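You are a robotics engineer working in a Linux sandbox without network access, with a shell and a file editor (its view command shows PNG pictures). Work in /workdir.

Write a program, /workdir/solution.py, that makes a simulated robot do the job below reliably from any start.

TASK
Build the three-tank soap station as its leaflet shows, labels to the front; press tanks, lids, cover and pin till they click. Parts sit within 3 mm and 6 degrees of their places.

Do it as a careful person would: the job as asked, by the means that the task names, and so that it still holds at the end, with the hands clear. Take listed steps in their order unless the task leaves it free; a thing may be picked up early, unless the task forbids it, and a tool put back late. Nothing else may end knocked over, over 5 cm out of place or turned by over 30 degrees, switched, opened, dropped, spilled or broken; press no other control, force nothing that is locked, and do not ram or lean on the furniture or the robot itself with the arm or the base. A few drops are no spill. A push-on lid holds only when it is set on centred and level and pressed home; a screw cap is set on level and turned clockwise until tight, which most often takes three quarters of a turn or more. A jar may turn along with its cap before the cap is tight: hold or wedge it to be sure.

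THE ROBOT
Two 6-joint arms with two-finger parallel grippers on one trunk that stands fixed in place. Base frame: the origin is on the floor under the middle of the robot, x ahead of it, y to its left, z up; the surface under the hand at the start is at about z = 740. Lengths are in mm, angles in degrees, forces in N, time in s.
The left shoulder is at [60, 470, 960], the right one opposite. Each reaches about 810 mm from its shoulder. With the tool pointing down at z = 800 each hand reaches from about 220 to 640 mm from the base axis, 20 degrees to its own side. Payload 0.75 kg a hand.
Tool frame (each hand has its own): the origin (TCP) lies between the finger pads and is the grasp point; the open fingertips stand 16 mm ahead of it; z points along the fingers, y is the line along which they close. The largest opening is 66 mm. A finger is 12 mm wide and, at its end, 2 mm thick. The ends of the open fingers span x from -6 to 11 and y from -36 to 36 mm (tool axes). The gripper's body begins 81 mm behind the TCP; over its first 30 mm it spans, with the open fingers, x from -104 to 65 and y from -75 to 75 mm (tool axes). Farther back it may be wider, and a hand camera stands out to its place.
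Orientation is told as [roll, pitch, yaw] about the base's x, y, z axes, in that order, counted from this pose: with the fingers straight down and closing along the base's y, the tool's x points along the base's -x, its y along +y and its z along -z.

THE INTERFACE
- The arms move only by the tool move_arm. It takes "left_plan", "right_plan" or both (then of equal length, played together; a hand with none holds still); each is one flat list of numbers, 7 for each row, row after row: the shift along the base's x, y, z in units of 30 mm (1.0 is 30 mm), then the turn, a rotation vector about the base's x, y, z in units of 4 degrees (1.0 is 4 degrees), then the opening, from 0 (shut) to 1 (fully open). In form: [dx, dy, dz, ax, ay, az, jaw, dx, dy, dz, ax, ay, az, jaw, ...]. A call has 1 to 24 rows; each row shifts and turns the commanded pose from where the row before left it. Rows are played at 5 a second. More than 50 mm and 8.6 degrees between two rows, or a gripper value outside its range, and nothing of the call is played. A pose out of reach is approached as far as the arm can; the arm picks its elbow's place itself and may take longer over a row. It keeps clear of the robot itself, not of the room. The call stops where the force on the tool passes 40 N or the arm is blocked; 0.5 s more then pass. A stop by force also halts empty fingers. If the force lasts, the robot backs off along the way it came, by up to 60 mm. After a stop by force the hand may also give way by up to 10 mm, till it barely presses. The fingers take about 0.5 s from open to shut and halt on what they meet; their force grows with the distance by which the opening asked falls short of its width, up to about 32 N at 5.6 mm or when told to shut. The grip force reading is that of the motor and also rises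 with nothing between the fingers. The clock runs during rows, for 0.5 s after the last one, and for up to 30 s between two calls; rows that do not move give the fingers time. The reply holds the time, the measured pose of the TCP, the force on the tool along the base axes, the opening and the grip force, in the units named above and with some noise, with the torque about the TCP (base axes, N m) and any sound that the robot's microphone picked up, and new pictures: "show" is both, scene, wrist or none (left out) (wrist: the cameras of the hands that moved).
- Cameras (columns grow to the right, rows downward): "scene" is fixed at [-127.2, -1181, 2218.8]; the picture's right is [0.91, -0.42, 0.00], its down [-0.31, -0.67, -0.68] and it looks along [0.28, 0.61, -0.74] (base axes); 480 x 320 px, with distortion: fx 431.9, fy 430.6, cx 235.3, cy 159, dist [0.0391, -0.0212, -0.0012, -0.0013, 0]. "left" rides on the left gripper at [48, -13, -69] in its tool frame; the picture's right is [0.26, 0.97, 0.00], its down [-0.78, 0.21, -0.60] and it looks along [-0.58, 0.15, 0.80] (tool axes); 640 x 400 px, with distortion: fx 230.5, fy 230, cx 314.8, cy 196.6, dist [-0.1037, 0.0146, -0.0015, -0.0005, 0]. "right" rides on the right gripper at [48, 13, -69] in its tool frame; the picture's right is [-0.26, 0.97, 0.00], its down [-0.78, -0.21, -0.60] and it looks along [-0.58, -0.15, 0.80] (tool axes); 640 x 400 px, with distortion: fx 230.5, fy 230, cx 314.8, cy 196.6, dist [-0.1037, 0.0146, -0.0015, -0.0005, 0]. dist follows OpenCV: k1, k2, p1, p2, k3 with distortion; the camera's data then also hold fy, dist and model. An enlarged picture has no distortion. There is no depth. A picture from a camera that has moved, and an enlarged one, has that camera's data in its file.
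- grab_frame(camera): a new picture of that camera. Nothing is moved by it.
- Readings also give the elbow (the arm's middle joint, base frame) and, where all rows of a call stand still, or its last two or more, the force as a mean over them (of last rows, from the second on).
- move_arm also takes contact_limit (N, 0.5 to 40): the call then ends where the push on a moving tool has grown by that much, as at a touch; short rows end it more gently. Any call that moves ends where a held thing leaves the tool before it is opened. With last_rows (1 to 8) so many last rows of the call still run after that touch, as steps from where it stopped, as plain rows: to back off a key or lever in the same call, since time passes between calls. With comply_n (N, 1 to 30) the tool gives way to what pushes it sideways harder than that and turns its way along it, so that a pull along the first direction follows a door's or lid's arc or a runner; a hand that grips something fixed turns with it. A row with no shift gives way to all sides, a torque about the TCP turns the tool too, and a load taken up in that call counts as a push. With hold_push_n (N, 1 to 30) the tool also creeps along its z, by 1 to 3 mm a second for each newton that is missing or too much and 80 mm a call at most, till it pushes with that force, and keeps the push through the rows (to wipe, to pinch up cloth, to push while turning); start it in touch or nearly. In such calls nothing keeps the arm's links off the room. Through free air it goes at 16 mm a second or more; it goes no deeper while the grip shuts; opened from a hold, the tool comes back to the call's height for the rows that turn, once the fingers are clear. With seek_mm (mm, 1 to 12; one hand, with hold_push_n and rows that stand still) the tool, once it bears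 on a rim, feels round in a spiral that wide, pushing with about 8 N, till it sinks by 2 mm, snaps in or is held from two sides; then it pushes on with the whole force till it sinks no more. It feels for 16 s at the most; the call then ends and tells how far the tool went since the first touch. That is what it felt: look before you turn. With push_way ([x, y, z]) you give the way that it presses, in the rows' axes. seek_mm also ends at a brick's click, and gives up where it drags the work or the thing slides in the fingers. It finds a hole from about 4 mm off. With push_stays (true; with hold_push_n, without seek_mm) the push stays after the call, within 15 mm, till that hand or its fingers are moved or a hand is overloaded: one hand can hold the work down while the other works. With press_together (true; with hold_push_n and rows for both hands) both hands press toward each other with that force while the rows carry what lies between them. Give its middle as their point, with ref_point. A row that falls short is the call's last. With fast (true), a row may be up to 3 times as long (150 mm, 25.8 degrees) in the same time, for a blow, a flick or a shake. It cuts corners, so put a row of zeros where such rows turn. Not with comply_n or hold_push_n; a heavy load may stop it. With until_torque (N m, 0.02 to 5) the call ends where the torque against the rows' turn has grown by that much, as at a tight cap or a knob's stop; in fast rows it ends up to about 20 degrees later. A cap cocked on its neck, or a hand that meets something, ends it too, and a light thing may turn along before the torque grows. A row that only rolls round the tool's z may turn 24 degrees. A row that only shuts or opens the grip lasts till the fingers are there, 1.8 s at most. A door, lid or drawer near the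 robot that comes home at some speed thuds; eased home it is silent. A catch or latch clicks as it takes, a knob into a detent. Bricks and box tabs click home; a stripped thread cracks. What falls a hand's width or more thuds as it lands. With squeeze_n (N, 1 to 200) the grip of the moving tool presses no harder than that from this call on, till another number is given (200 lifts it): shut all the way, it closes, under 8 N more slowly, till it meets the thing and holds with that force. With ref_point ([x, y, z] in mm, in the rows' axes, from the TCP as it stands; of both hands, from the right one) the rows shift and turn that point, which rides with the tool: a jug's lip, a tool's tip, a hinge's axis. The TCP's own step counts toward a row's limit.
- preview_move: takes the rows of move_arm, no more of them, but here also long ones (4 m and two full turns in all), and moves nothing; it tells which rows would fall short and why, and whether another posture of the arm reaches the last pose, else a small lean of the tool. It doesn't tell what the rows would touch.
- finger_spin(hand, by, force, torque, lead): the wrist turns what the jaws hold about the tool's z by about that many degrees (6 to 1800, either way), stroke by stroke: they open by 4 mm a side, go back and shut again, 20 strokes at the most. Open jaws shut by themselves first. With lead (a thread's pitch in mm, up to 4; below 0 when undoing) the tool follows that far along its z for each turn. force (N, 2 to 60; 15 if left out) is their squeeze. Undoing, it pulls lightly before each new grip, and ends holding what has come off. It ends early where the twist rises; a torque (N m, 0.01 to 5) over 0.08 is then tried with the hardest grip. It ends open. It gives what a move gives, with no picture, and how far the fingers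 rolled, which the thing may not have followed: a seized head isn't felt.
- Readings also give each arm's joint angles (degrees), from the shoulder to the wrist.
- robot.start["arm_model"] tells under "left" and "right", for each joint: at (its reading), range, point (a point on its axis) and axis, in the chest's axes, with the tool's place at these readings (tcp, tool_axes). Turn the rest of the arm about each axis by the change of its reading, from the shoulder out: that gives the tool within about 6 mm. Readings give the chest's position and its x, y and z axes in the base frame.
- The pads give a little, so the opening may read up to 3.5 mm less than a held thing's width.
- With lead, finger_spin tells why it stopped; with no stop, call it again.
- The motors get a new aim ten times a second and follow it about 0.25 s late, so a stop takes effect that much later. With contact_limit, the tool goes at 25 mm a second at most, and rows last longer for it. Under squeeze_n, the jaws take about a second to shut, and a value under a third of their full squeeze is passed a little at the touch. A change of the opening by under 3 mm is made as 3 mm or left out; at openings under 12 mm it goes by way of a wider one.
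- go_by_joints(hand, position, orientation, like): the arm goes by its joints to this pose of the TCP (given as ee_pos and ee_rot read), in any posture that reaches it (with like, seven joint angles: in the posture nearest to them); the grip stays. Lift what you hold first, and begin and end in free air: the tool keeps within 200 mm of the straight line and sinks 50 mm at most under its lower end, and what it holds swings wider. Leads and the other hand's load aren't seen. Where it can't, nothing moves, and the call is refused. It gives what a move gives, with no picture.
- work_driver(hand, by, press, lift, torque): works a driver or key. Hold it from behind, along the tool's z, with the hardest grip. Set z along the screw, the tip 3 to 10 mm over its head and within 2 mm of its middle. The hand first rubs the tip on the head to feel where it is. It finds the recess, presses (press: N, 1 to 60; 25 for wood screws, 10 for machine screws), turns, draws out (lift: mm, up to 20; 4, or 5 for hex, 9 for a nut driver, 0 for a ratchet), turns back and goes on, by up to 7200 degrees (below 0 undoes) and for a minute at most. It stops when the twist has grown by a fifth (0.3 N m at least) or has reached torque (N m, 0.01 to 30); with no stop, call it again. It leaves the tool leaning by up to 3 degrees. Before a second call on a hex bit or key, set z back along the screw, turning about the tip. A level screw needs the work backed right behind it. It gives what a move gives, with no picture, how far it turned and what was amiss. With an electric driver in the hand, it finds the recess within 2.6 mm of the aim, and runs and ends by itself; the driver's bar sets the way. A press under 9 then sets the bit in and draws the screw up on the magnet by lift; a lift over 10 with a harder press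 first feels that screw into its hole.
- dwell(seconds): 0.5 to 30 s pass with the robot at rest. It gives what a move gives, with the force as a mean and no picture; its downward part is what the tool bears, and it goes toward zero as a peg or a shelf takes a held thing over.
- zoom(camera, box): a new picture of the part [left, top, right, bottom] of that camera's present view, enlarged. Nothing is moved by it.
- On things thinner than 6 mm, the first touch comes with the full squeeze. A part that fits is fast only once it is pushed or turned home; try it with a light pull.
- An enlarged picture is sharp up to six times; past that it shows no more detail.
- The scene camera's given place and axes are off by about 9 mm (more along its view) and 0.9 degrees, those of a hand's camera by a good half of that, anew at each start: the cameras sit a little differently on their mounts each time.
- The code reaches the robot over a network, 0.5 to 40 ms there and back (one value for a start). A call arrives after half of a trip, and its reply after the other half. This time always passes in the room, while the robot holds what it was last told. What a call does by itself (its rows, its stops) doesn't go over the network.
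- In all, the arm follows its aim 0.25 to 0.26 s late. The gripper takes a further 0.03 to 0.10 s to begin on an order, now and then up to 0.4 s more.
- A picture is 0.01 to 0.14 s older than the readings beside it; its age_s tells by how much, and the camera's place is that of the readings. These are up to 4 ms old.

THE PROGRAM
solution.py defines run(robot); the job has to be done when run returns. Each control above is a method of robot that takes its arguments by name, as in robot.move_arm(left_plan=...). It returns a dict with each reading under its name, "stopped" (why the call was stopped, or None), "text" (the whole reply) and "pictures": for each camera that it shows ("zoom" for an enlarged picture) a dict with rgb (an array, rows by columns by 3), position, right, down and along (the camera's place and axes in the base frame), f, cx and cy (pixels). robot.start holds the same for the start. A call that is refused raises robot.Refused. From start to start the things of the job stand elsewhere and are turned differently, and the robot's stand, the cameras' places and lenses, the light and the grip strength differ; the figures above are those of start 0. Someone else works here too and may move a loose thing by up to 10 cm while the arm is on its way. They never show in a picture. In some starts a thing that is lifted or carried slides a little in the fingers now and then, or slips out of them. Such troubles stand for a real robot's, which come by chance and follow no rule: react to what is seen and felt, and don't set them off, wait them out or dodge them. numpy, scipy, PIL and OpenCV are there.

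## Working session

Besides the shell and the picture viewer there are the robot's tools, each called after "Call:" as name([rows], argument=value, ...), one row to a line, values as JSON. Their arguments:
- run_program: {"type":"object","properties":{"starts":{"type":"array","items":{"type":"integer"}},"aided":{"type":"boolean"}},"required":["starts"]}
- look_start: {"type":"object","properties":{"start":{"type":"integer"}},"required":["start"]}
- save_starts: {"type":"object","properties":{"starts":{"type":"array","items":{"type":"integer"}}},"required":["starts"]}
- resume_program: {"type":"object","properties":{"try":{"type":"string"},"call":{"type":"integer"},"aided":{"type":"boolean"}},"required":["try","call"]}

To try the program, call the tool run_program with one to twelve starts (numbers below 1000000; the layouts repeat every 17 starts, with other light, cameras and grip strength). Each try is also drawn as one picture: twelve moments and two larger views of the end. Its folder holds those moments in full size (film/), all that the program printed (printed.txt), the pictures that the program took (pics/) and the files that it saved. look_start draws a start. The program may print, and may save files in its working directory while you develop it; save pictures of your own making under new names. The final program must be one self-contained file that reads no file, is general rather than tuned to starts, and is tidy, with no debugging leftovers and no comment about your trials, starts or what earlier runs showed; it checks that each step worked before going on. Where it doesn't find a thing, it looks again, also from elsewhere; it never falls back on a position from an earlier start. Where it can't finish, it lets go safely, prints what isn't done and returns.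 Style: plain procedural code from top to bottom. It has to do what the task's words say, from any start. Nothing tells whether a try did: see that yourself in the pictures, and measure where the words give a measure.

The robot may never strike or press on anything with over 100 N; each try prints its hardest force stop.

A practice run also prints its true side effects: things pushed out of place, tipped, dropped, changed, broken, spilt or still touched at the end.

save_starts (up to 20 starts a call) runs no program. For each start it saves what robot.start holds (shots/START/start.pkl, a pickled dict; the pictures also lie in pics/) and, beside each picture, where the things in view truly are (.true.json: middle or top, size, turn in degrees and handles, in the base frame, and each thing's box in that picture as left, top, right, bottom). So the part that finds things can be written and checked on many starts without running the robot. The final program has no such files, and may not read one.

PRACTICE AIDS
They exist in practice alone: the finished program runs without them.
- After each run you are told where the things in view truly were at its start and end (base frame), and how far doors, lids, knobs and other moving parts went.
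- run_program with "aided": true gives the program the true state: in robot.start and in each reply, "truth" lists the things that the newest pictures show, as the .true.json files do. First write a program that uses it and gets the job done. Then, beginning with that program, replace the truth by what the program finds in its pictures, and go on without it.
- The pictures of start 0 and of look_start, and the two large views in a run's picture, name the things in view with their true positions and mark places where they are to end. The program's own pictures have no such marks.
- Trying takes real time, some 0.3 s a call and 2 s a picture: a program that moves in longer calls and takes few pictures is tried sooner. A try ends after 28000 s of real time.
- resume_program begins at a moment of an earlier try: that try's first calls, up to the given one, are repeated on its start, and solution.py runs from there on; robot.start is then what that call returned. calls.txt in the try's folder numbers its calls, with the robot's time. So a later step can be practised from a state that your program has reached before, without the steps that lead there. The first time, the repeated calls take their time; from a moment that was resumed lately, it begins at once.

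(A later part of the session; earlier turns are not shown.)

View /workdir/dev/m.png

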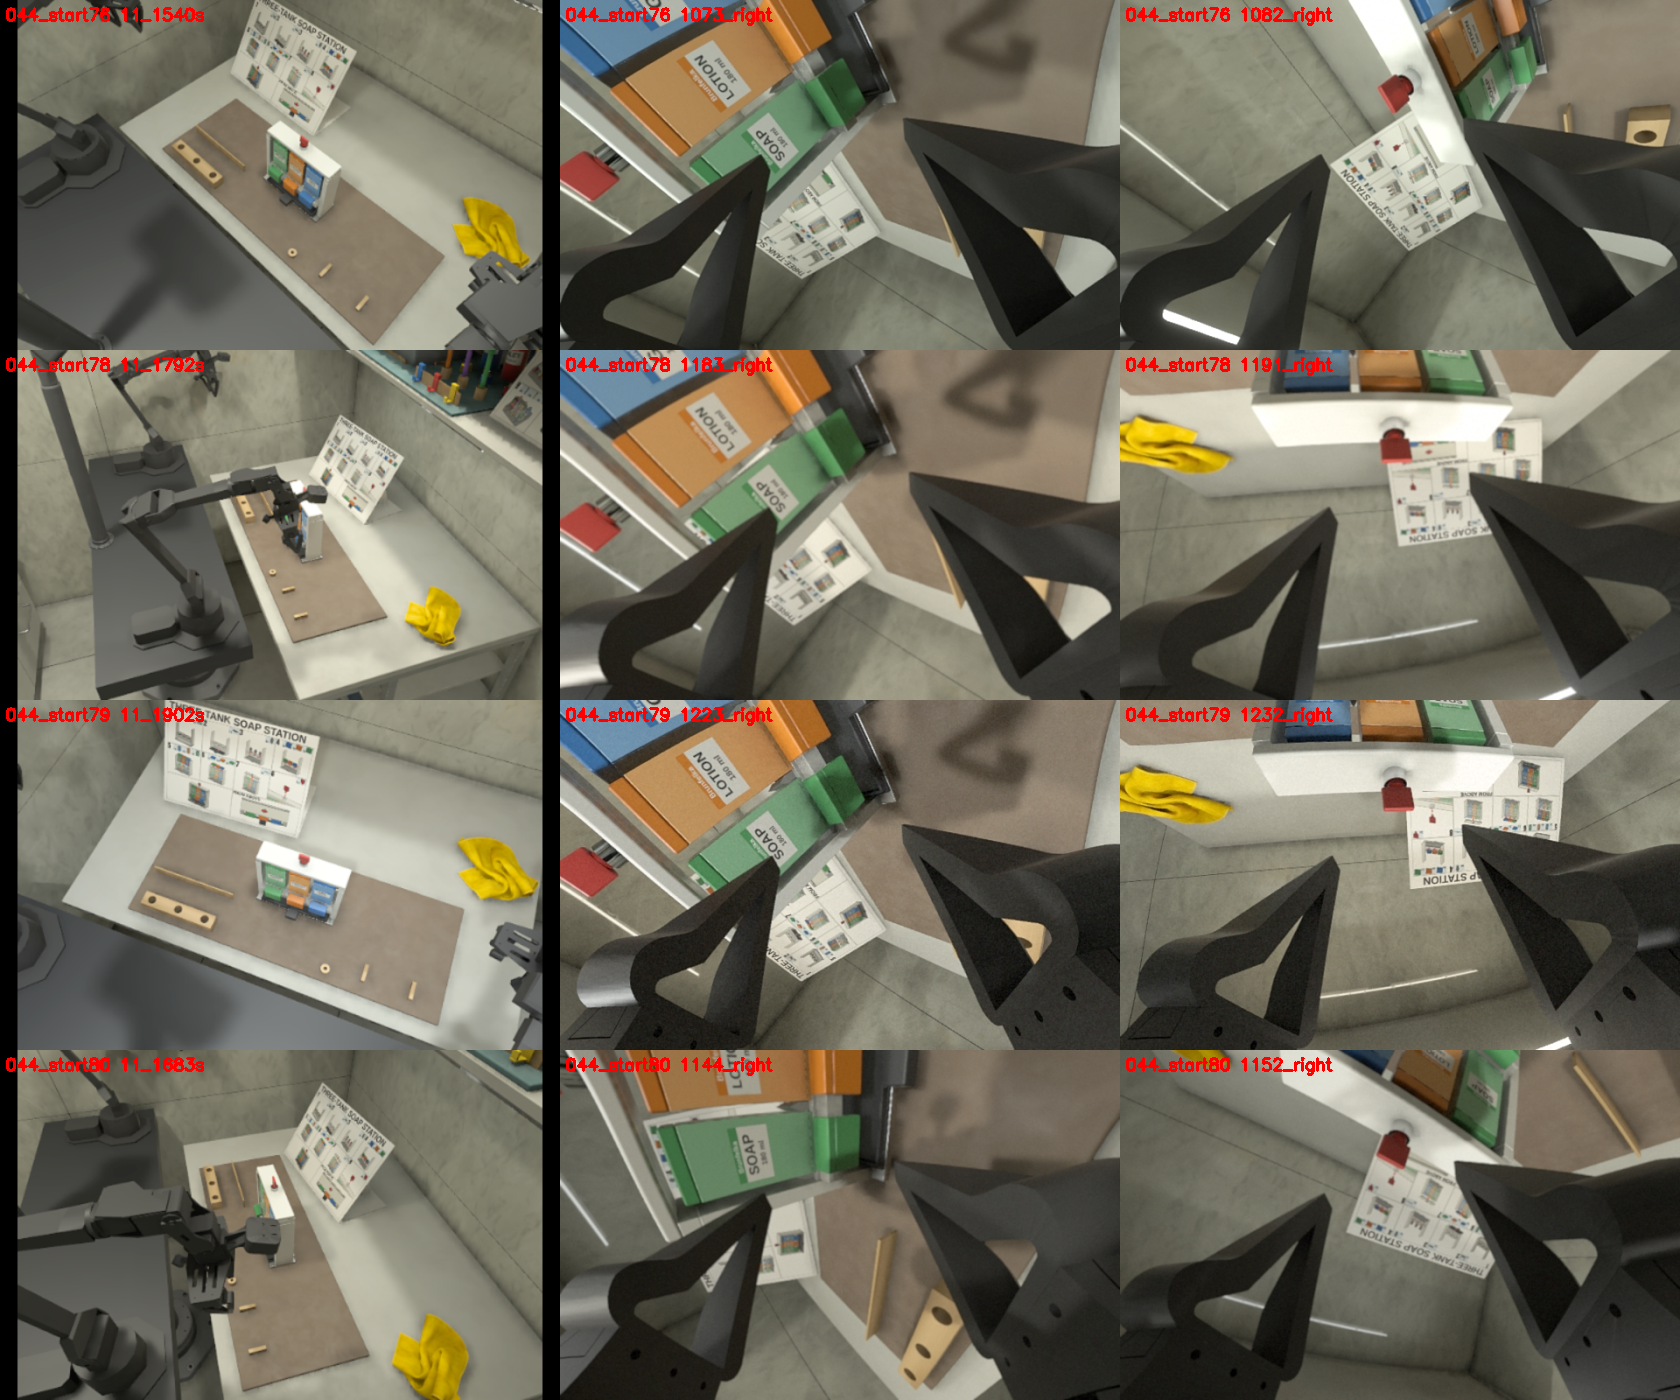

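```bash
cd /workdir; cat src/60_find.py
```

```text
# ----------------------------------------------------------------------------
# Finding the board, the stand and the parts
# ----------------------------------------------------------------------------

KIT = make_shape(stand_parts() + board_parts(), 5)
LABEL = np.array([(-23.5, y, z) for y in range(-17, 18, 2) for z in range(44, 61, 2)])
TAB = np.array([(x, y, 10.0) for x in range(-58, -45, 2) for y in range(-10, 11, 2)])
GROUND = np.stack(np.meshgrid(np.arange(-230, 215, 4.0), np.arange(-560, 561, 4.0), [-3.0, 6, 20, 42],
                              indexing="ij"), -1)


def wake(robot):
    """Sets up the state, learns how the cameras sit and parks both arms."""
    middle = pose((500, 0, BOARD_Z))        # of the table: kept clear of till the kit is seen
    marks = {name: Record(shape=shape, outline=shape, T=middle) for name, shape in (("stand", STAND), ("board", BOARD))}
    cell = Record(robot=robot, arms=[make_arm(robot.start, hand) for hand in ("left", "right")], parts=make_parts(),
                  marks=marks, cov=covariance(*ARM_DOUBT, *ARM_DOUBT, *[0] * 6), reply=robot.start, heard="", clicks=0)
    for arm in cell.arms:
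        sighted = sight_fingers(cell, arm_view(arm, robot.start["pictures"][arm.hand]))
        aim_by_joints(cell, arm, arm.parked)
        if not sighted:
            sight_fingers(cell, photograph(cell, arm))
    return cell


def search_kit(cell, view):
    """The best fit of board and stand anywhere on the table."""
    fits = []
    for x, y in itertools.product((420, 500, 580), (-200, -120, -40, 40, 120)):
        T = pose((x, y, BOARD_Z))
        H = sensitivity(view, T)
        fits.append(locate(KIT, T, H @ cell.cov @ H.T + covariance(30, 30, 0.5, 0.1, 0.1, 3), [view], samples=4000))
    return max(fits, key=lambda fit: (fit.score - 0.3) * fit.count)


def find_kit(cell):
    """Looks down on the table from on high till board and stand are seen."""
    for y, arm in itertools.product((-40, 60, -140), cell.arms[::-1]):
        if not look_from(cell, arm, np.array([470, y, 800.0]), (-0.5, 0.35 * arm.side, 1), 420, cell.marks.values(), 0):
            continue
        view = photograph(cell, arm)
        fit = search_kit(cell, view)
        note("kit", fit.score, fit.count, fit.T[:3, 3])
        if fit.score > 0.42 and fit.count > 200:
            for mark in cell.marks.values():
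                mark.T = pose((*fit.T[:2, 3], BOARD_Z), turn(EZ, rotvec(fit.T[:3, :3])[2]))
            cell.cov[36:, 36:] = np.tile(covariance(30, 30, 5), (2, 2)) + covariance(*(1.5, 1.5, 0.5) * 2)
            H = sensitivity(view, cell.marks["board"].T)
            H[:, MARK_SLOTS["board"]] = ON_PLANE
            learn(cell, H, H @ cell.cov @ H.T + UNMODELLED, cell.marks["board"].T, fit)
            return
    raise Trouble("the stand is nowhere to be seen")


def find_stand(cell):
    """Looks down on the stand from on high, in case it has been moved."""
    stand, board = cell.marks["stand"], cell.marks["board"]
    for arm, slant in itertools.product(sorted(cell.arms, key=lambda arm: arm.held is not None), (-0.7, -0.2)):
        toward = (slant, 0.4 * arm.side, 1)
        if not look_from(cell, arm, apply(stand.T, (0, 0, 80)), toward, 340, [stand, *cell.parts], 0):
            continue
        views = [photograph(cell, arm)]
        sight_mark(cell, "board", views, blockers_for(cell, arm, board))
        loose = blockers_for(cell, arm, stand, *[part for part in cell.parts if part.fitted])
        fits = [locate(stand.outline, stand.T, covariance(8, 8, 1, 0.3, 0.3, 3), views, others=loose)]
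        if fits[0].score < 0.42:
            fits += [locate(stand.outline, shifted(stand.T, (x, y, 0)), covariance(22, 22, 1, 0.3, 0.3, 10), views,
                            others=loose, samples=4000) for x in range(-90, 91, 45) for y in range(-90, 91, 45)]
        fit = max(fits, key=lambda fit: fit.worth)
        note("find stand", round(fits[0].score, 2), round(fit.score, 2), fit.count, step_between(stand.T, fit.T))
        if fit.worth > 0.05 * fit.count + 25:
            move_mark(cell, "stand", stepped(stand.T, ON_PLANE @ ON_PLANE.T @ step_between(stand.T, fit.T)))
            doubt_mark(cell, "stand", 2.0, 0.7)
            sight_mark(cell, "stand", views, blockers_for(cell, arm, stand))
            return
    raise Trouble("the stand is not seen")


def silhouette(view, things, grow=0):
    """The pixels that things cover."""
    mask = np.zeros(view.size[::-1], np.uint8)
    for shape, T in things:
        for piece in shape.solids:
            pixels, depth = project(view, apply(T, piece.points))
            if np.sum(depth > 3) > 2:
                corners = np.clip(pixels[depth > 3], -9000, 9000).round().astype(np.int32)
                cv2.fillConvexPoly(mask, cv2.convexHull(corners), 1)
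    return cv2.dilate(mask, np.ones((2 * grow + 1,) * 2, np.uint8)) > 0


def board_mask(cell, view):
    """The pixels whose lines of sight end on the board."""
    lines = rays(view, np.stack(np.meshgrid(*map(np.arange, view.size)), -1))
    reach = (BOARD_Z - view.T[2, 3]) / np.minimum(lines[..., 2:], -1e-3)
    ends = apply(inv(cell.marks["board"].T), view.T[:3, 3] + reach * lines)[..., :2]
    return np.all((ends > BOARD.low[:2] + 2) & (ends < BOARD.high[:2] - 2), -1)


def finger_mask(view):
    return silhouette(view, [(finger, view.T @ T) for finger, T in view.fingers], 4)


def balance_colours(cell, views):
    """Learns a camera's colour cast from the brown of the board."""
    browns = [chroma(view.rgb)[board_mask(cell, view) & ~finger_mask(view) & (view.rgb[..., 1] > 50)] for view in views]
    views[0].arm.cast[:] = np.median(np.vstack(browns), axis=0) - (0.13, -0.135)
    for view in views:
        view.cache.clear()


def mark_odd(cell, view):
    """Adds to a view's colours where something grey, black or white stands out from board or table."""
    if "odd" in view.cache:
        return
    light = cv2.GaussianBlur(np.log(view.rgb[..., 1] + np.float32(10)), (0, 0), 1.0)
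    table = cv2.morphologyEx(light, cv2.MORPH_CLOSE, np.ones((35, 35), np.uint8))
    busy = cv2.morphologyEx(light, cv2.MORPH_GRADIENT, np.ones((7, 7), np.uint8))
    on_board = board_mask(cell, view) | silhouette(view, [(HOLDERS, cell.marks["board"].T)])
    apart = cv2.erode(np.clip(2.5 * np.maximum(table - light, busy) - 0.5, 0, 1), np.ones((3, 3), np.uint8))
    view.cache["odd"] = colour_map(view, "grey") * np.where(on_board, 1, apart)


def likely_places(cell, views, colour, count):
    """Where on the table the views agree on a colour that no known thing accounts for, with the patches' sizes."""
    points = apply(cell.marks["board"].T, GROUND.reshape(-1, 3))
    known = things_in_sight(cell, cell.marks["board"]) + [(HOLDERS, cell.marks["board"].T)] * (colour == "amber")
    total, seen = np.zeros((2, len(points)))
    for view in views:
        pixels, depth = project(view, points)
        inside = np.flatnonzero(in_picture(view, pixels, depth))
        x, y = np.round(pixels[inside]).astype(int).T
        clear = ~(finger_mask(view) | silhouette(view, known, 1))[y, x]
        total[inside] += clear * colour_map(view, colour)[y, x]
        seen[inside] += np.where(clear, 1, 0.1)
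    share = (total / (seen + 0.7)).reshape(GROUND.shape[:3])
    flat, places = cv2.GaussianBlur(share.max(2), (0, 0), 1.5), []
    while len(places) < count and flat.max() > 0.33:
        peak = np.unravel_index(flat.argmax(), flat.shape)
        patches = cv2.connectedComponents((flat > 0.62 * flat[peak]).astype(np.uint8))[1]
        patch = patches == patches[peak]
        middle = GROUND[patch][:, 1].mean(0)
        if colour == "odd" and patch.sum() < 400:
            patch &= np.linalg.norm(GROUND[:, :, 1] - GROUND[peak][1], axis=-1) < 22
            middle = GROUND[patch][:, 1].mean(0)
        spots = [middle, GROUND[peak][1]] if np.linalg.norm(middle - GROUND[peak][1]) > 15 else [middle]
        places += [(apply(cell.marks["board"].T, spot), 16 * patch.sum()) for spot in spots]
        count += len(spots) - 1
        flat[cv2.dilate(patch.astype(np.uint8), np.ones((7, 7), np.uint8)) > 0] = 0
    return places


def ways_to_lie(cell, kind, place):
    """The part's resting poses round a place, turned every way."""
    local = apply(inv(cell.marks["board"].T), place)[:2]
    inside = min(np.min(local - BOARD.low[:2]), np.min(BOARD.high[:2] - local))
    heights = [BOARD_Z + 1] * int(inside > -12) + [TABLE_Z] * int(inside < 8)
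    poses = []
    for rest, height in itertools.product(kind.rests, heights):
        span = 360 / len(kind.turns) if abs(rest[2, 2]) > 0.99 else 360
        poses += list(pose((*place[:2], height), turn(EZ, np.arange(0, span, 18))) @ rest)
    return poses


def scaled(view, place, pixels_per_mm):
    """The view halved till it has about that scale at a place."""
    scale = view.K[0, 0] / np.linalg.norm(place - view.T[:3, 3])
    return halved(view, int(max(np.log2(scale / pixels_per_mm) + 0.5, 0)))


def same_pose(kind, A, B, shift=6.0, angle=20.0):
    middles = apply(A, kind.shape.centre), apply(B, kind.shape.centre)
    return np.linalg.norm(middles[0] - middles[1]) < shift and gap(A @ kind.turns, B)[1].min() < angle


def rough_poses(kind, colour, guesses, views, others, reach, count):
    """The few of the guesses, shifted a little, whose outlines best match the views."""
    shifts = np.arange(-reach, reach + 1, reach / 5)
    steps = np.array([(x, y, 0, 0, 0, yaw) for x in shifts for y in shifts for yaw in (-6, 0, 6)])
    rated = []
    for T in guesses:
        middle = pose(apply(T, kind.shape.centre), T[:3, :3])
        scores = 0
        for view in views:
            edges = visible_edges(kind.sketch, T, view, others)
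            edges.points = edges.points - kind.shape.centre
            scores = scores + (score_steps(edges, middle, steps, 2, colour, 50) - 0.15) * np.sqrt(edges.outer.sum())
        rated.append((scores.max(), stepped(middle, steps[scores.argmax()]) @ pose(-kind.shape.centre)))
    poses = []
    for _, T in sorted(rated, key=lambda entry: -entry[0]):
        if len(poses) < count and not any(same_pose(kind, T, other) for other in poses):
            poses.append(T)
    return poses


def about_middle(kind, T, *sigmas):
    """The covariance of a pose whose middle shifts and turns by that much."""
    lever = np.eye(6)
    lever[:3, 3:] = np.cross(np.eye(3), T[:3, 3] - apply(T, kind.shape.centre)).T * DEG
    return lever @ covariance(*sigmas) @ lever.T


def telltale_worth(part, T, view, others):
    """Above zero where the view shows a tank's label or the pan's tab where this pose has it, below where not."""
    points = apply(T, TAB if part.kind is PAN else LABEL)
    pixels, depth = project(view, points)
    shown = in_picture(view, pixels, depth) & ~behind(view, points, others)
    x, y = np.round(pixels[shown]).astype(int).T
    if part.kind is PAN:
        return 150 * np.sum(colour_map(view, "odd")[y, x] - 0.5) / len(points)
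    if part.kind is TANK and unit(view.T[:3, 3] - points[0]) @ -T[:3, 0] > 0.2:
        return 150 * np.sum(0.6 - colour_map(view, part.colour)[y, x]) / len(points)
    return 0.0


def weigh_pose(part, T, views, coarse, others):
    """Fits a part to several views, each of which may be a little off. The rank also counts label or tab."""
    kind, singles, telltale = part.kind, [], 0.0
    prior = np.linalg.inv(about_middle(kind, T, 5, 5, 2.5, 8, 8, 8))
    T = fit_pose(kind.sketch, T, coarse, prior, part.colour, others, (6, 5, 4)).T
    prior = np.linalg.inv(about_middle(kind, T, 1, 1, 1, 1.5, 1.5, 1.5))
    for view, rough in zip(views, coarse):
        single = fit_pose(kind.sketch, T, [rough], prior, part.colour, others, (4,))
        if view is not rough:
            fine = scaled(view, apply(T, kind.shape.centre), 2.8)
            single = fit_pose(kind.shape, single.matched, [fine], prior, part.colour, others, (6, 4), T)
        telltale += telltale_worth(part, single.T, rough, others)
        singles.append(single)
    counts, worth = np.array([single.count + 1 for single in singles]), sum(single.worth for single in singles)
    middle = stepped(T, counts @ step_between(T, np.array([single.T for single in singles])) / counts.sum())
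    return Record(T=middle, worth=worth, rank=worth + min(telltale, 2 * max(worth, 0)), count=counts.sum(),
                  score=counts @ [single.score for single in singles] / counts.sum())


def weigh_poses(cell, part, place, views, reach, count):
    """Fits of the ways in which a part may lie at a place, the best first."""
    kind, others = part.kind, things_in_sight(cell, part)
    coarse = [scaled(view, place, 1.0) for view in views]
    for view in coarse if part.colour is None else ():
        mark_odd(cell, view)
    guesses = ways_to_lie(cell, kind, place) + ([] if part.T is None else [part.T])
    fits = [weigh_pose(part, T, views, coarse, others)
            for T in rough_poses(kind, part.colour or "odd", guesses, coarse[-3:], others, reach, count)]
    best, middle = max(fits, key=lambda fit: fit.rank).T, pose(kind.shape.centre * (kind is TANK))
    for axis in {PAN.name: [EZ], TANK.name: [EX, EY, EZ]}.get(kind.name, []):
        other_way = best @ middle @ pose(R=turn(axis, 180)) @ inv(middle)
        if kind is PAN or not any(same_pose(kind, fit.T, other_way, 2, 4) for fit in fits):
            fits.append(weigh_pose(part, other_way, views, coarse, others))
    return sorted(fits, key=lambda fit: -fit.rank)


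def guess_part(cell, part, place, views):
    """How well, and in what pose, a part would account for a patch in the clearest of the wide views."""
    others = things_in_sight(cell, part)
    probes = place + np.array(list(itertools.product((-15, 15), (-15, 15), (5, 25))))

    def clearness(view):
        shown = in_picture(view, *project(view, probes)) & ~behind(view, probes, others)
        return shown.sum() / (150 + np.linalg.norm(place - view.T[:3, 3]))

    return weigh_poses(cell, part, place, sorted(views, key=clearness)[-4:], 10 + part.shape.radius / 6, 5)[0]


def misses_near(part, place):
    """How often the part has been looked at in vain there."""
    return sum(np.linalg.norm(miss - place) < 30 for miss in part.misses)


def find_parts(cell, views):
    """Gives the parts that have no pose the patches that suit them best.
    Returns the likeliest places of those that stay without."""
    leads = []
    refresh(views)
    for family in (("green",), ("blue",), ("amber", "orange"), ("red",), (None,)):
        fits = {}
        for view in views:
            view.cache.clear()
            if family[0] is None:
                mark_odd(cell, view)
        while missing := {p.kind.name: p for p in cell.parts if p.T is None and p.colour in family}:
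            offers = []
            places = likely_places(cell, views, family[0] or "odd", 3 if family[0] else 7)
            for (place, area), (name, part) in itertools.product(places, missing.items()):
                if part.kind.area[0] < area < part.kind.area[1]:
                    key = next((k for k in fits if k[0] == name and np.linalg.norm(k[1:] - place) < 7), (name, *place))
                    if key not in fits:
                        fits[key] = guess_part(cell, part, place, views)
                        note(part.name, place, area, round(fits[key].score, 2), round(fits[key].worth), fits[key].count, round(tilt_of(fits[key].T)))
                    merit = fits[key].rank / np.sqrt(fits[key].count) - 0.5 * misses_near(part, place)
                    offers.append((merit, part, key))
            offers.sort(key=lambda offer: -offer[0])
            if not offers or offers[0][0] < 0.3:
                leads += [np.array(key[1:]) for _, _, key in offers[:3]]
                break
            _, part, key = offers[0]
            part.T, part.sure, fits[key].rank = fits[key].T, False, 0
    return leads


def look_over(cell, arm, y, toward, twist):
    """A wide view of a stretch of the board, from which the arm's errors are learnt too."""
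    if not look_from(cell, arm, apply(cell.marks["board"].T, (-30, y, 20)), toward, 340, [cell.marks["stand"]], twist):
        return []
    views = [photograph(cell, arm)]
    sight_marks(cell, arm, views)
    return views


def survey(cell):
    views = []
    for arm in cell.arms[::-1]:
        own = []
        for y, toward, twist in ((90, (-0.5, 0.5, 1), 0), (200, (-0.7, 0, 1), -70), (300, (0, 0, 1), 70),
                                 (330, (-0.6, 0.6, 1), 0), (260, (0.1, 0.7, 1), -110), (150, (-1, 0.5, 0.8), 110)):
            own += look_over(cell, arm, y * arm.side, np.multiply(toward, (1, arm.side, 1)), twist * arm.side)
            if len(own) in (1, 4) and arm.held is None:
                for view in close_up(cell, arm, apply(tool_pose(arm), [(0, -45, 16), (0, 45, 16), (0, 0, -15)])):
                    sight_fingers(cell, view)
        refresh(own)
        balance_colours(cell, own)
        views += own
    refresh(views)
    return views


def look_round(cell, places):
    """Wide views, from three sides, of the stretches of the board where these places are."""
    views, covered = [], []
    for place in places:
        arm, y = nearer_arm(cell, place), apply(inv(cell.marks["board"].T), place)[1]
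        if all(abs(y - other) > 50 for other in covered):
            covered.append(y)
            for toward, twist in (((-0.8, 0.1, 1), -60), ((-0.3, 0.8, 1), 0), ((0, 0, 1), 70)):
                views += look_over(cell, arm, y, np.multiply(toward, (1, arm.side, 1)), twist * arm.side)
    return views


def find_missing(cell):
    """Looks again for what has no pose: first round where it last was, then at that very place,
    then everywhere, and then more closely wherever something might be it."""
    missing = [part for part in cell.parts if part.T is None]
    if missing and all(part.last is not None for part in missing):
        find_parts(cell, look_round(cell, [apply(part.last, part.shape.centre) for part in missing]))
        for part in missing:
            if part.T is None and not misses_near(part, apply(part.last, part.shape.centre)):
                part.T = part.last
    for _ in range(2):
        if any(part.T is None for part in cell.parts):
            views = survey(cell)
            for view in views:
                drop_the_vanished(cell, view)
            if leads := find_parts(cell, views):
                find_parts(cell, views + look_round(cell, leads))
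    for part in cell.parts:
        part.last = None


def lose(part):
    part.last, part.T = part.last if part.T is None else part.T, None
    part.sure = part.fitted = part.clicked = part.done = False


def drop_the_vanished(cell, view):
    """Forgets the poses of loose parts that a view plainly shows not to be there."""
    for part in cell.parts:
        if part.T is not None and not part.fitted and part is not view.arm.held:
            middle = apply(part.T, part.shape.centre)
            points = middle + 0.6 * (apply(part.T, part.kind.points) - middle)
            pixels, depth = project(view, points)
            shown = in_picture(view, pixels, depth, 10) & ~behind(view, points, blockers_for(cell, view.arm, part))
            if shown.mean() > 0.6 and depth.mean() < 420:
                x, y = np.round(pixels[shown]).astype(int).T
                if colour_map(view, (part.colour or "grey").replace("orange", "amber"))[y, x].mean() < 0.12:
                    note("vanished", part.name)
                    lose(part)


def nearer_arm(cell, place):
    return min(cell.arms, key=lambda arm: np.linalg.norm(place - arm.shoulder))


def grounded(part, T):
    """The pose set down flat on the board or the table, where it is within a trifle of that."""
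    ups = (part.kind.rests[:, None] @ part.kind.turns)[..., 2, :3].reshape(-1, 3) @ T[:3, :3].T
    lean = np.cross(ups[ups[:, 2].argmax()], EZ) / DEG
    if ups[:, 2].max() > np.cos(max(2.5, 170 / part.shape.radius) * DEG):
        middle = pose(apply(T, part.shape.centre))
        T = middle @ pose(R=turn(lean, 1)) @ inv(middle) @ T
    lowest = apply(T, part.shape.corners)[:, 2].min()
    level = BOARD_Z if lowest > (BOARD_Z + TABLE_Z) / 2 else TABLE_Z
    return shifted(T, EZ * (level - lowest) * (-5 < lowest - level < 1.5))


def inspection_views(arm, part):
    """Targets, sides and distances to look from: steeply from round the part, then flatly at its far sides."""
    place = apply(part.T, part.shape.centre)
    axes = np.argsort(np.abs(part.T[2, :3]))[:2]
    ends = part.T[:3, axes].T * (part.shape.high - part.shape.centre)[axes, None] * [1, 1, 0]
    ends = np.vstack([ends, -ends])
    sides = unit(ends) @ turn(EZ, 20)
    near = 165 + 0.6 * part.shape.radius
    steep = [(place, side + EZ, near) for side in sides[np.argsort(-sides @ (arm.shoulder - place))]]
    flat = [(place + end, unit(end) + 0.3 * EZ, distance) for distance in (210, 320)
            for end in ends[np.argsort(-np.linalg.norm(ends, axis=1), kind="stable")][:2]]
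    return steep + (flat if part.kind is TANK else []) + [(place, EZ, near)]


def inspect(cell, part):
    """Looks closely at a part from several sides, till it is plain how it lies."""
    place = apply(part.T, part.shape.centre)
    arm, views, fits = nearer_arm(cell, place), [], []
    for target, side, distance in inspection_views(arm, part):
        if not look_from(cell, arm, target, side, distance, [part]):
            continue
        views += close_up(cell, arm, place + (part.shape.radius + 12) * sphere_directions(30))
        if len(views) < 2:
            continue
        refresh(views)
        fits = weigh_poses(cell, part, place, views, 10, 8)
        rival = max([fit.rank for fit in fits if not same_pose(part.kind, fit.T, fits[0].T)], default=0)
        note("inspect", part.name, len(views), round(fits[0].score, 2), round(fits[0].worth), round(fits[0].rank), round(rival), round(tilt_of(fits[0].T)))
        part.ambiguous = fits[0].rank - max(rival, 0) < 30 + 0.02 * fits[0].rank
        if not part.ambiguous or fits[0].worth < 10 * (len(views) - 3):
            break
    if not fits or fits[0].worth < 12 + 0.03 * fits[0].count:
        lose(part)
        part.misses.append(place)
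        raise Trouble(f"the {part.name} is not where it seemed to be")
    part.T, part.sure = grounded(part, fits[0].T), True
```

```bash
cd /workdir; cat src/30_vision.py src/90_main.py; cat dev/t_swing.py
```

```text
# ----------------------------------------------------------------------------
# Pictures, and fitting a shape's edges to them
# ----------------------------------------------------------------------------

def camera_of(picture):
    u, _, vt = np.linalg.svd(np.array([picture["right"], picture["down"], picture["along"]]).T)
    return pose(picture["position"], u @ vt)


def make_view(picture, T, cast, fingers):
    """A picture without distortion, with its camera's pose and colour cast, and the fingers before it."""
    rgb, f = np.asarray(picture["rgb"]), picture["f"]
    K = np.array([[f, 0, picture["cx"]], [0, picture.get("fy", f), picture["cy"]], [0, 0, 1.0]])
    if picture.get("dist") is not None:
        maps = cv2.initUndistortRectifyMap(K, np.array(picture["dist"], float), None, K,
                                           rgb.shape[1::-1], cv2.CV_32FC1)
        rgb = cv2.remap(rgb, *maps, cv2.INTER_CUBIC, borderMode=cv2.BORDER_REPLICATE)
    return Record(rgb=rgb, K=K, T=T, cast=cast, fingers=fingers, size=np.array(rgb.shape[1::-1]), cache={})


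def halved(view, times):
    for _ in range(times):
        if "half" not in view.cache:
            rgb = cv2.pyrDown(view.rgb)
            view.cache["half"] = Record(rgb=rgb, K=view.K * [[0.5], [0.5], [1]], cast=view.cast, fingers=view.fingers,
                                        size=np.array(rgb.shape[1::-1]), cache={})
        view.cache["half"].T, view = view.T, view.cache["half"]
    return view


def project(view, points):
    p = (points - view.T[:3, 3]) @ view.T[:3, :3]
    return p[..., :2] / np.maximum(p[..., 2:], 1.0) * view.K[[0, 1], [0, 1]] + view.K[:2, 2], p[..., 2]


def rays(view, pixels):
    flat = (np.asarray(pixels, float) - view.K[:2, 2]) / view.K[[0, 1], [0, 1]]
    return np.concatenate([flat, np.ones_like(flat[..., :1])], -1) @ view.T[:3, :3].T


def in_picture(view, pixels, depth, margin=4):
    return (depth > 15) & np.all((pixels > margin) & (pixels < view.size - 1 - margin), -1)


def gradients(image, blur):
    image = cv2.GaussianBlur(image.astype(np.float32), (0, 0), blur)
    return [cv2.Sobel(image, cv2.CV_32F, *d, scale=1 / 8).reshape(*image.shape[:2], -1) for d in ((1, 0), (0, 1))]


def brightness_gradients(view):
    if "light" not in view.cache:
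        view.cache["light"] = gradients(100 * np.log(view.rgb + np.float32(40)), 1.0)
    return view.cache["light"]


def chroma(rgb):
    """Red and blue against green, as logarithms."""
    light = np.log(cv2.GaussianBlur(rgb.astype(np.float32), (0, 0), 1.0) + 8)
    return light[..., ::2] - light[..., 1:2]


def colour_map(view, colour):
    """How plainly each pixel has a colour, from 0 to 1."""
    if colour not in view.cache:
        red, blue = np.moveaxis(chroma(view.rgb) - np.float32(view.cast), -1, 0)
        lead = {"green": lambda: np.minimum(-red - 0.03, -blue + 0.02) / 0.15,
                "blue": lambda: np.minimum(-red - 0.04, blue) / 0.13,
                "red": lambda: (red + 1.1 * blue - 0.1) / 0.3,
                "orange": lambda: np.minimum(red + 0.1 * blue - 0.2, -blue - 0.3) / 0.17,
                "amber": lambda: np.minimum(((red - blue) * (view.rgb[..., 1] / np.float32(160) + 0.4) - 0.38) / 0.22,
                                            (red + 0.3 * blue + 0.02) / 0.08),
                "grey": lambda: (0.16 - np.hypot(red, blue)) / 0.09}[colour]()
        view.cache[colour] = np.clip(lead, 0, 1)
    return view.cache[colour]


def colour_gradients(view, colour):
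    if ("slope", colour) not in view.cache:
        view.cache["slope", colour] = gradients(colour_map(view, colour), 1.3)
    return view.cache["slope", colour]


def behind(view, points, others):
    """Which points the fingers or other things hide from the camera."""
    eye, hidden = view.T[:3, 3], np.zeros(len(points), bool)
    for shape, T in [(finger, view.T @ T) for finger, T in view.fingers] + list(others):
        lines, middle = points - eye, apply(T, shape.centre) - eye
        share = np.clip(lines @ middle / np.sum(lines * lines, 1), 0, 1)
        near = (np.linalg.norm(lines * share[:, None] - middle, axis=1) < shape.radius) & ~hidden
        if near.any():
            back = inv(T)
            hidden[near] = ray_hits(shape, apply(back, eye), apply(back, points[near]))
    return hidden


def visible_edges(shape, T, view, others):
    """The shape's edge samples that the view shows: where, which way, and whether on its outline."""
    eye = apply(inv(T), view.T[:3, 3])
    sight = unit(eye - shape.points)
    front1, front2 = np.sum(shape.n1 * sight, 1) > 0, np.sum(shape.n2 * sight, 1) > 0
    rim = front1 != front2
    index = np.flatnonzero((rim | (front1 & ~shape.smooth)) & in_picture(view, *project(view, apply(T, shape.points))))
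    sight, rim, points, tangent = sight[index], rim[index], shape.points[index], shape.tangent[index]
    n1, n2, bevel = shape.n1[index], shape.n2[index], shape.bevel[index, None]
    across = np.cross(tangent, sight)
    lengthwise = np.linalg.norm(across, axis=1) < 0.15
    across = unit(across) * np.where(np.sum(across * (n1 + n2), 1) < 0, -1, 1)[:, None]
    hidden = lengthwise | ray_hits(shape, eye, points + 0.5 * sight + 0.15 * unit(n1 + n2))
    outer = rim & ~ray_hits(shape, eye, points + 0.7 * across, far=9.0)
    points = points + bevel * (np.where(rim[:, None], across, unit(n1 + n2)) - n1 - n2)
    world = apply(T, points)
    keep = ~hidden & ~behind(view, world + 1.5 * sight @ T[:3, :3].T, others)
    world, across = world[keep], across[keep] @ T[:3, :3].T
    pixels, depth = project(view, world)
    way = (project(view, world + 0.1 * tangent[keep] @ T[:3, :3].T)[0] - pixels) / 0.1
    normal = unit(np.c_[-way[:, 1], way[:, 0]])
    normal *= np.where(np.sum(normal * (project(view, world + 0.1 * across)[0] - pixels), 1) < 0, -1, 1)[:, None]
    return Record(index=index[keep], points=points[keep], pixels=pixels, depth=depth, normal=normal,
                  stretch=np.linalg.norm(way, axis=1), outer=outer[keep], view=view)


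def sample_gradient(grads, edges, reach):
    """The gradient across and along each edge, on a line of pixels across it."""
    n, offsets = edges.normal[:, None], np.arange(-reach, reach + 1)[None, :, None]
    way = np.stack([-n[..., 1], n[..., 0]], -1)
    total = 0
    for side in (-1.5, 0, 1.5):
        at = (edges.pixels[:, None] + offsets * n + side * way).astype(np.float32)
        samples = [cv2.remap(g, at, None, cv2.INTER_LINEAR).reshape(*at.shape[:2], -1) for g in grads]
        total = total + np.array(samples) / 3
    return total[0] * n[..., :1] + total[1] * n[..., 1:], total[0] * way[..., :1] + total[1] * way[..., 1:]


def edge_candidates(edges, reach, colour):
    """The best four picture edges near each sample: offsets (px) and merits (0 to 1)."""
    across, along = sample_gradient(brightness_gradients(edges.view), edges, reach)
    strength = np.linalg.norm(across, axis=-1)
    merit = np.maximum(strength - 1.5 * np.linalg.norm(along, axis=-1) - 0.4, 0)
    merit = merit / (merit + 1.5)
    if colour:
        fall = -sample_gradient(colour_gradients(edges.view, colour), edges, reach)[0][..., 0]
        fall = np.maximum(fall, 0)
        merit = np.where(edges.outer[:, None], merit * (0.15 + fall / (fall + 0.04)), merit * 0.5)
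    left, middle, right = strength[:, :-2], strength[:, 1:-1], strength[:, 2:]
    merit = np.where((middle > left) & (middle >= right), merit[:, 1:-1], 0)
    between = 0.5 * (left - right) / np.minimum(left - 2 * middle + right, -1e-6)
    offset = np.arange(1 - reach, reach) + np.clip(between, -0.5, 0.5)
    best = np.argsort(-merit, axis=1)[:, :4]
    return np.take_along_axis(offset, best, 1), np.take_along_axis(merit, best, 1)


def pixel_slopes(edges, world, origin):
    """How each sample moves across its edge (px) with a step of the pose."""
    view = edges.view
    p = (world - view.T[:3, 3]) @ view.T[:3, :3]
    n = edges.normal * view.K[[0, 1], [0, 1]] / p[:, 2:]
    g = np.c_[n, -np.sum(n * p[:, :2], 1) / p[:, 2]] @ view.T[:3, :3].T
    return np.c_[g, np.cross(world - origin, g) * DEG]


def match_edges(edges, world, sigma):
    """Each sample's likeliest picture edge: its offset from the sample and a robust weight."""
    moved = np.sum((project(edges.view, world)[0] - edges.pixels) * edges.normal, 1)
    miss = edges.offsets - moved[:, None]
    weight = edges.merits / (1 + (miss / sigma) ** 2) ** 2
    best = np.argmax(weight, 1)[:, None]
    return np.take_along_axis(miss, best, 1)[:, 0], np.take_along_axis(weight, best, 1)[:, 0]


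def pull_of_edges(sets, T, sigma, slop):
    """The normal equations that draw the samples onto their picture edges, and how much of them match."""
    H, g, total = np.zeros((6, 6)), np.zeros(6), 0.0
    for edges in sets:
        world = apply(T, edges.points)
        miss, weight = match_edges(edges, world, sigma)
        J = pixel_slopes(edges, world, T[:3, 3])
        noise = max(0.5, sigma / 3) ** 2 + (slop * edges.view.K[0, 0] / edges.depth) ** 2
        share = weight * min(1.0, 60 / len(weight)) / noise
        H, g, total = H + J.T @ (J * share[:, None]), g + J.T @ (share * miss), total + weight.sum()
    return H, g, total


def fit_pose(shape, T, views, prior, colour, others, reaches, anchor=None):
    """Refines a pose on the views' edges, held toward the anchor by the prior's information.
    The score is that of the closest match; the pose then allows for the shape's slop."""
    anchor = T if anchor is None else anchor
    result = Record(T=T, matched=T, info=np.zeros((6, 6)), score=0.0, count=0, worth=0.0)
    for reach in reaches:
        sets = [e for e in (visible_edges(shape, T, v, others) for v in views) if len(e.index) > 3]
        count = sum(len(e.index) for e in sets)
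        if count < 12:
            return result
        for edges in sets:
            edges.offsets, edges.merits = edge_candidates(edges, reach + 1, colour)
        for sigma in np.array([0.6, 0.45, 0.3, 0.25]) * reach:
            H, g, _ = pull_of_edges(sets, T, sigma, 0.0)
            T = stepped(T, np.linalg.solve(H + prior, g + prior @ step_between(T, anchor)))
    H, g, total = pull_of_edges(sets, T, sigma, shape.slop)
    chance = sum(np.sum(np.where(edges.outer | (colour is None), 0.24, 0.12)) for edges in sets)
    return Record(T=stepped(T, np.linalg.solve(H + prior, g + prior @ step_between(T, anchor))), matched=T, info=H,
                  score=total / count, count=count, worth=total - chance)


def matched_length(shape, T, views, others):
    """How much more of the shape's edges lies on picture edges than by chance, by their length in the pictures."""
    total = 0.0
    for edges in (visible_edges(shape, T, view, others) for view in views):
        if len(edges.index) > 3:
            edges.offsets, edges.merits = edge_candidates(edges, 5, None)
            total += edges.stretch @ (match_edges(edges, apply(T, edges.points), 1.0)[1] - 0.24)
    return total


def edge_maps(view, spread, colour):
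    """For each direction, how near each pixel is to an edge (or to the colour's outline) facing that way."""
    key = ("maps", spread, colour)
    if key not in view.cache:
        gx, gy = colour_gradients(view, colour) if colour else brightness_gradients(view)
        gx, gy, maps = gx.mean(-1), gy.mean(-1), []
        disc = cv2.getStructuringElement(cv2.MORPH_ELLIPSE, (2 * spread + 1,) * 2)
        for a in np.arange(16 if colour else 8) * np.pi / 8:
            c, s = np.float32(np.cos(a)), np.float32(np.sin(a))
            across, along = cv2.blur(gx * c + gy * s, (3, 3)), cv2.blur(np.abs(gy * c - gx * s), (3, 3))
            merit = np.maximum((-30 * across - 30 * along if colour else np.abs(across) - 1.5 * along) - 0.3, 0)
            near = cv2.GaussianBlur(cv2.dilate(merit / (merit + 1.5), disc), (0, 0), 0.7 * spread)
            maps.append(np.uint8(255 * near + 0.5))
        view.cache[key] = np.array(maps)
    return view.cache[key]


def score_steps(edges, T, steps, spread, colour, most=250):
    """How well the edges would lie on the picture after each of many steps of the pose."""
    use = np.flatnonzero(edges.outer) if colour else np.arange(len(edges.index))
    if len(use) < 8:
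        return np.zeros(len(steps))
    use = use[::len(use) // most + 1]
    turns = Rotation.from_rotvec(steps[:, 3:] * DEG).as_matrix()
    world = (edges.points[use] @ T[:3, :3].T) @ turns.transpose(0, 2, 1) + (T[:3, 3] + steps[:, :3])[:, None]
    pixels, depth = project(edges.view, world)
    seen = in_picture(edges.view, pixels, depth)
    x, y = np.moveaxis(np.where(seen[..., None], pixels + 0.5, 0).astype(int), -1, 0)
    maps = edge_maps(edges.view, spread, colour)
    direction = np.round(np.arctan2(edges.normal[use, 1], edges.normal[use, 0]) * 8 / np.pi).astype(int) % len(maps)
    return np.where(seen, maps[direction, y, x] / 255, 0.15).mean(1)


def best_steps(shape, T, view, steps, spread, colour, others, count):
    """The poses after the best few of the steps that differ in the picture."""
    scores = score_steps(visible_edges(shape, T, view, others), T, steps, spread, colour)
    corners, found = shape.corners[::len(shape.corners) // 12 + 1], []
    for i in np.argsort(-scores)[:150]:
        guess = stepped(T, steps[i])
        pixels = project(view, apply(guess, corners))[0]
        if all(np.median(np.linalg.norm(pixels - p, axis=1)) > 1.5 * spread for _, p in found):
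            found.append((guess, pixels))
            if len(found) == count:
                break
    return [guess for guess, _ in found]


def search_pose(shape, T, view, cov, colour, others, tries, samples):
    """A few likely poses round T, by random steps that narrow on the best."""
    rng, root = np.random.default_rng(1), np.linalg.cholesky(cov).T
    poses = best_steps(shape, T, view, rng.normal(size=(samples, 6)) @ root, 6, colour, others, tries)
    for k, spread in enumerate((6, 4, 2)):
        steps = rng.normal(size=(500, 6)) @ root * rng.random((500, 1)) * 0.4 / 2 ** k
        scores = [score_steps(visible_edges(shape, guess, view, others), guess, steps, spread, colour)
                  for guess in poses]
        poses = [stepped(guess, steps[np.argsort(-score)[:4]].mean(0)) for guess, score in zip(poses, scores)]
    return poses


def coarseness(shape, T, cov, view):
    """How often to halve a view till the doubt of the pose spans a few pixels only."""
    depth = max(project(view, apply(T, shape.centre))[1], 40)
    doubt = np.sqrt(np.diag(cov)[:3].max() + np.diag(cov)[3:].max() * (0.7 * shape.radius * DEG) ** 2)
    scale = view.K[0, 0] / depth
    return int(np.clip(min(np.log2(doubt * scale / 4), np.log2(shape.radius * scale / 22)), 0, 3))


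def locate(shape, T, cov, views, colour=None, others=(), tries=2, samples=1500):
    """The best fit of a shape that is thought to be at T, with that covariance, in views from one place."""
    prior, fits = np.linalg.inv(cov), []
    coarse = coarseness(shape, T, cov, views[0])
    for guess in [T] + search_pose(shape, T, halved(views[0], coarse), cov, colour, others, tries, samples):
        steps = [halved(views[0], k) for k in range(coarse, 0, -1)]
        if len(views) > 1:
            closer = int(np.log2(views[-1].K[0, 0] / views[0].K[0, 0]))
            steps += [views[0]] + [halved(views[-1], k) for k in range(closer - 1, 0, -1)]
        for view in steps:
            guess = fit_pose(shape, guess, [view], prior, colour, others, (6, 4), T).matched
        fit = fit_pose(shape, guess, views, prior, colour, others, (7, 4) if steps else (9, 6, 4), T)
        step = step_between(T, fit.T)
        fit.merit, fit.cov = fit.score - 0.003 * step @ prior @ step, np.linalg.inv(fit.info + prior)
        fits.append(fit)
    return max(fits, key=lambda fit: fit.merit)


# ----------------------------------------------------------------------------
# The job
# ----------------------------------------------------------------------------

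def restore_clicks(cell, parts):
    """Presses these parts once more as long as something that had clicked is heard to have come loose."""
    for part in parts:
        if cell.clicks < sum(other.clicked for other in cell.parts):
            note("restore", part.name, cell.clicks)
            press_on(cell, part, part.kind.press[0])


def square_pin(cell, pin):
    """Pinches the flag of the seated pin by its faces, which turns it in line with the cover."""
    width = PIN.grips.width.min()
    choice = best_hand(cell, pin, pin.T @ PIN.grips.T[PIN.grips.width == width], np.array([20 * EZ, 0 * EZ]), width)
    if choice is None:
        raise Trouble(f"no hand can square the {pin.name}")
    arm, on_pin = choice[0], inv(pin.T) @ choice[1]
    travel(cell, arm, joints_for(arm, choice[1] @ BACK_OFF), jaw_for(width))
    sight_marks(cell, arm, [photograph(cell, arm)])
    tool = pin.T @ on_pin
    arm.way_back = [tool @ BACK_OFF]
    move_tool(cell, arm, tool @ pose((0, 0, -20)))
    settle(cell, arm, tool @ pose((0, 0, -20)), 1.5)
    move_tool(cell, arm, tool, 5.0)
    settle(cell, arm, tool, 1.0, 3)
    set_jaw(cell, arm, 0.0)
    note('square', arm.hand, arm.width, step_between(tool, tool_pose(arm)), tool[:3, 2])
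    set_jaw(cell, arm, jaw_for(width))
    doubt_mark(cell, "stand", 0.7, 0.3)
    draw_back(cell, arm)


def shut_pan(cell, pan):
    """Pushes the pan against its stop."""
    back = cell.marks["stand"].T[:3, 0]
    way = np.array([40 * EZ, 0 * EZ, 12.5 * back])
    if choice := best_hand(cell, pan, shifted(pushing_poses(pan, back), -5 * back), way):
        nudge(cell, pan, *choice, way[-1])
        doubt_mark(cell, "stand", 2.0, 0.6)


def touch_up(cell, work, *arguments):
    """Does a piece of work that the job can go on without."""
    try:
        work(cell, *arguments)
    except setbacks(cell) as trouble:
        print(trouble)
        note("TROUBLE", trouble)
        recover(cell)


def parts_of(cell, *kinds):
    return [part for part in cell.parts if any(part.kind is kind for kind in kinds)]


def build_station(cell):
    """Goes through the leaflet. What may still shift in the stand is set straight and checked again at the end."""
    for kind in (PAN, PUMP, PLATE, TANK, LID):
        do_step(cell, parts_of(cell, kind))
    touch_up(cell, restore_clicks, parts_of(cell, LID))
    for kind in (COVER, PIN):
        do_step(cell, parts_of(cell, kind))
    touch_up(cell, square_pin, *parts_of(cell, PIN))
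    touch_up(cell, restore_clicks, parts_of(cell, COVER, PIN))
    touch_up(cell, shut_pan, *parts_of(cell, PAN))
    for part in parts_of(cell, PAN, PLATE, PIN):
        part.done = False
        do_step(cell, [part])


def leave(cell):
    """Puts down whatever is held and parks both arms."""
    for _ in range(4):
        try:
            recover(cell)
            for arm in cell.arms:
                travel(cell, arm, arm.parked, FULL_WIDTH)
            return
        except setbacks(cell) as trouble:
            print(trouble)


def run(robot):
    cell = wake(robot)
    try:
        find_kit(cell)
        find_missing(cell)
        build_station(cell)
    except setbacks(cell) as trouble:
        print(trouble)
    leave(cell)
    left_over = [part.name for part in cell.parts if not part.done]
    print("Not fitted: " + ", ".join(left_over) if left_over else "The soap station is built.")
exec(open('/workdir/dev/lib.py').read())
import re
def note(*a): pass
def grip_doubt(tool,T,doubt):
    spread=np.kron(np.eye(2),tool[:3,:3]); spread[:3,3:]=np.cross(tool[:3,:3].T,T[:3,3]-apply(tool,PAD)).T*DEG
    return spread@covariance(*doubt)@spread.T
rng=np.random.default_rng(0); out=[]
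for run in sys.argv[2:]:
    L=open(run+'/log.txt').read().splitlines(); cks=sorted(glob.glob(run+'/ck_*.pkl'))
    kinds={int(l.split()[0]):l.split()[-1] for l in open(run+'/calls.txt')}
    for a,b in zip(cks,cks[1:]):
        lo,hi=int(a[-8:-4]),int(b[-8:-4]); S=[l for l in L if l.split()[0].isdigit() and lo<int(l.split()[0])<=hi]
        k=[i for i,l in enumerate(S) if ' take ' in l]
        if not k: continue
        S=S[k[-1]:]; loads=[l for l in S if ' load ' in l]
        if not loads or any('SLID' in l for l in loads): continue
        cell=ck_cell(b); hand=[l for l in S if ' lag ' in l][0].split()[2]; arm=cell.arms[hand=='right']
        name=re.match(r'\d+ load (.*?) [\d.]+ \d+ \[',loads[0])[1]; part=[p for p in cell.parts if p.name==name][0]
        part.T=None; width=float([l for l in S if ' width ' in l][0].split()[2]); g=arm.gripped; good=arm.in_hand
        for l in [loads[rng.integers(len(loads))]]:
            c=int(l.split()[0])
            try: views=[pic_view(cell,pic_of(run,x),hand,width) for x in ([c-1,c] if kinds[c-1]=='grab_frame' and kinds[c]=='zoom' else [c])]
            except KeyError: continue
            tool=tool_pose(arm,views[0].joints); others=[]
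            def rec(f):
                err=min(max(np.linalg.norm(apply(f.T@t,part.shape.corners)-apply(tool@good,part.shape.corners),axis=1)) for t in part.kind.turns)
                return (f.score,f.count,f.worth,matched_length(part.shape,f.matched,views,others),err)
            for sim in (0,1):
                T=tool@g; s=np.zeros(6)
                if sim:
                    s=np.r_[rng.normal(size=3)*[3.5,0,3.5],0,rng.choice([-1,1])*rng.uniform(20,55),0]; P=pose(PAD); T=tool@stepped(P,s)@inv(P)@g
                base=[rec(locate(part.shape,T,grip_doubt(tool,T,d),views,part.tint,others,3)) for d in (FIRM_DOUBT,SLID_DOUBT)]
                t0=time.process_time(); piv=tool@pose(PAD); sw=[]
                if sim or base[0][2]<0.16*base[0][1]:
                    for ang in (-60,-50,-40,-30,-20,20,30,40,50,60):
                        G=piv@pose(R=turn(EY,ang))@inv(piv)@T
                        sw.append((ang,)+rec(locate(part.shape,G,grip_doubt(tool,G,(5,0.8,5,1.5,5,1.5)),views,part.tint,others,3)))
                out.append((run[-11:],c,name,sim,s,base,sw,time.process_time()-t0))
    pickle.dump(out,open(sys.argv[1],'wb'))
```

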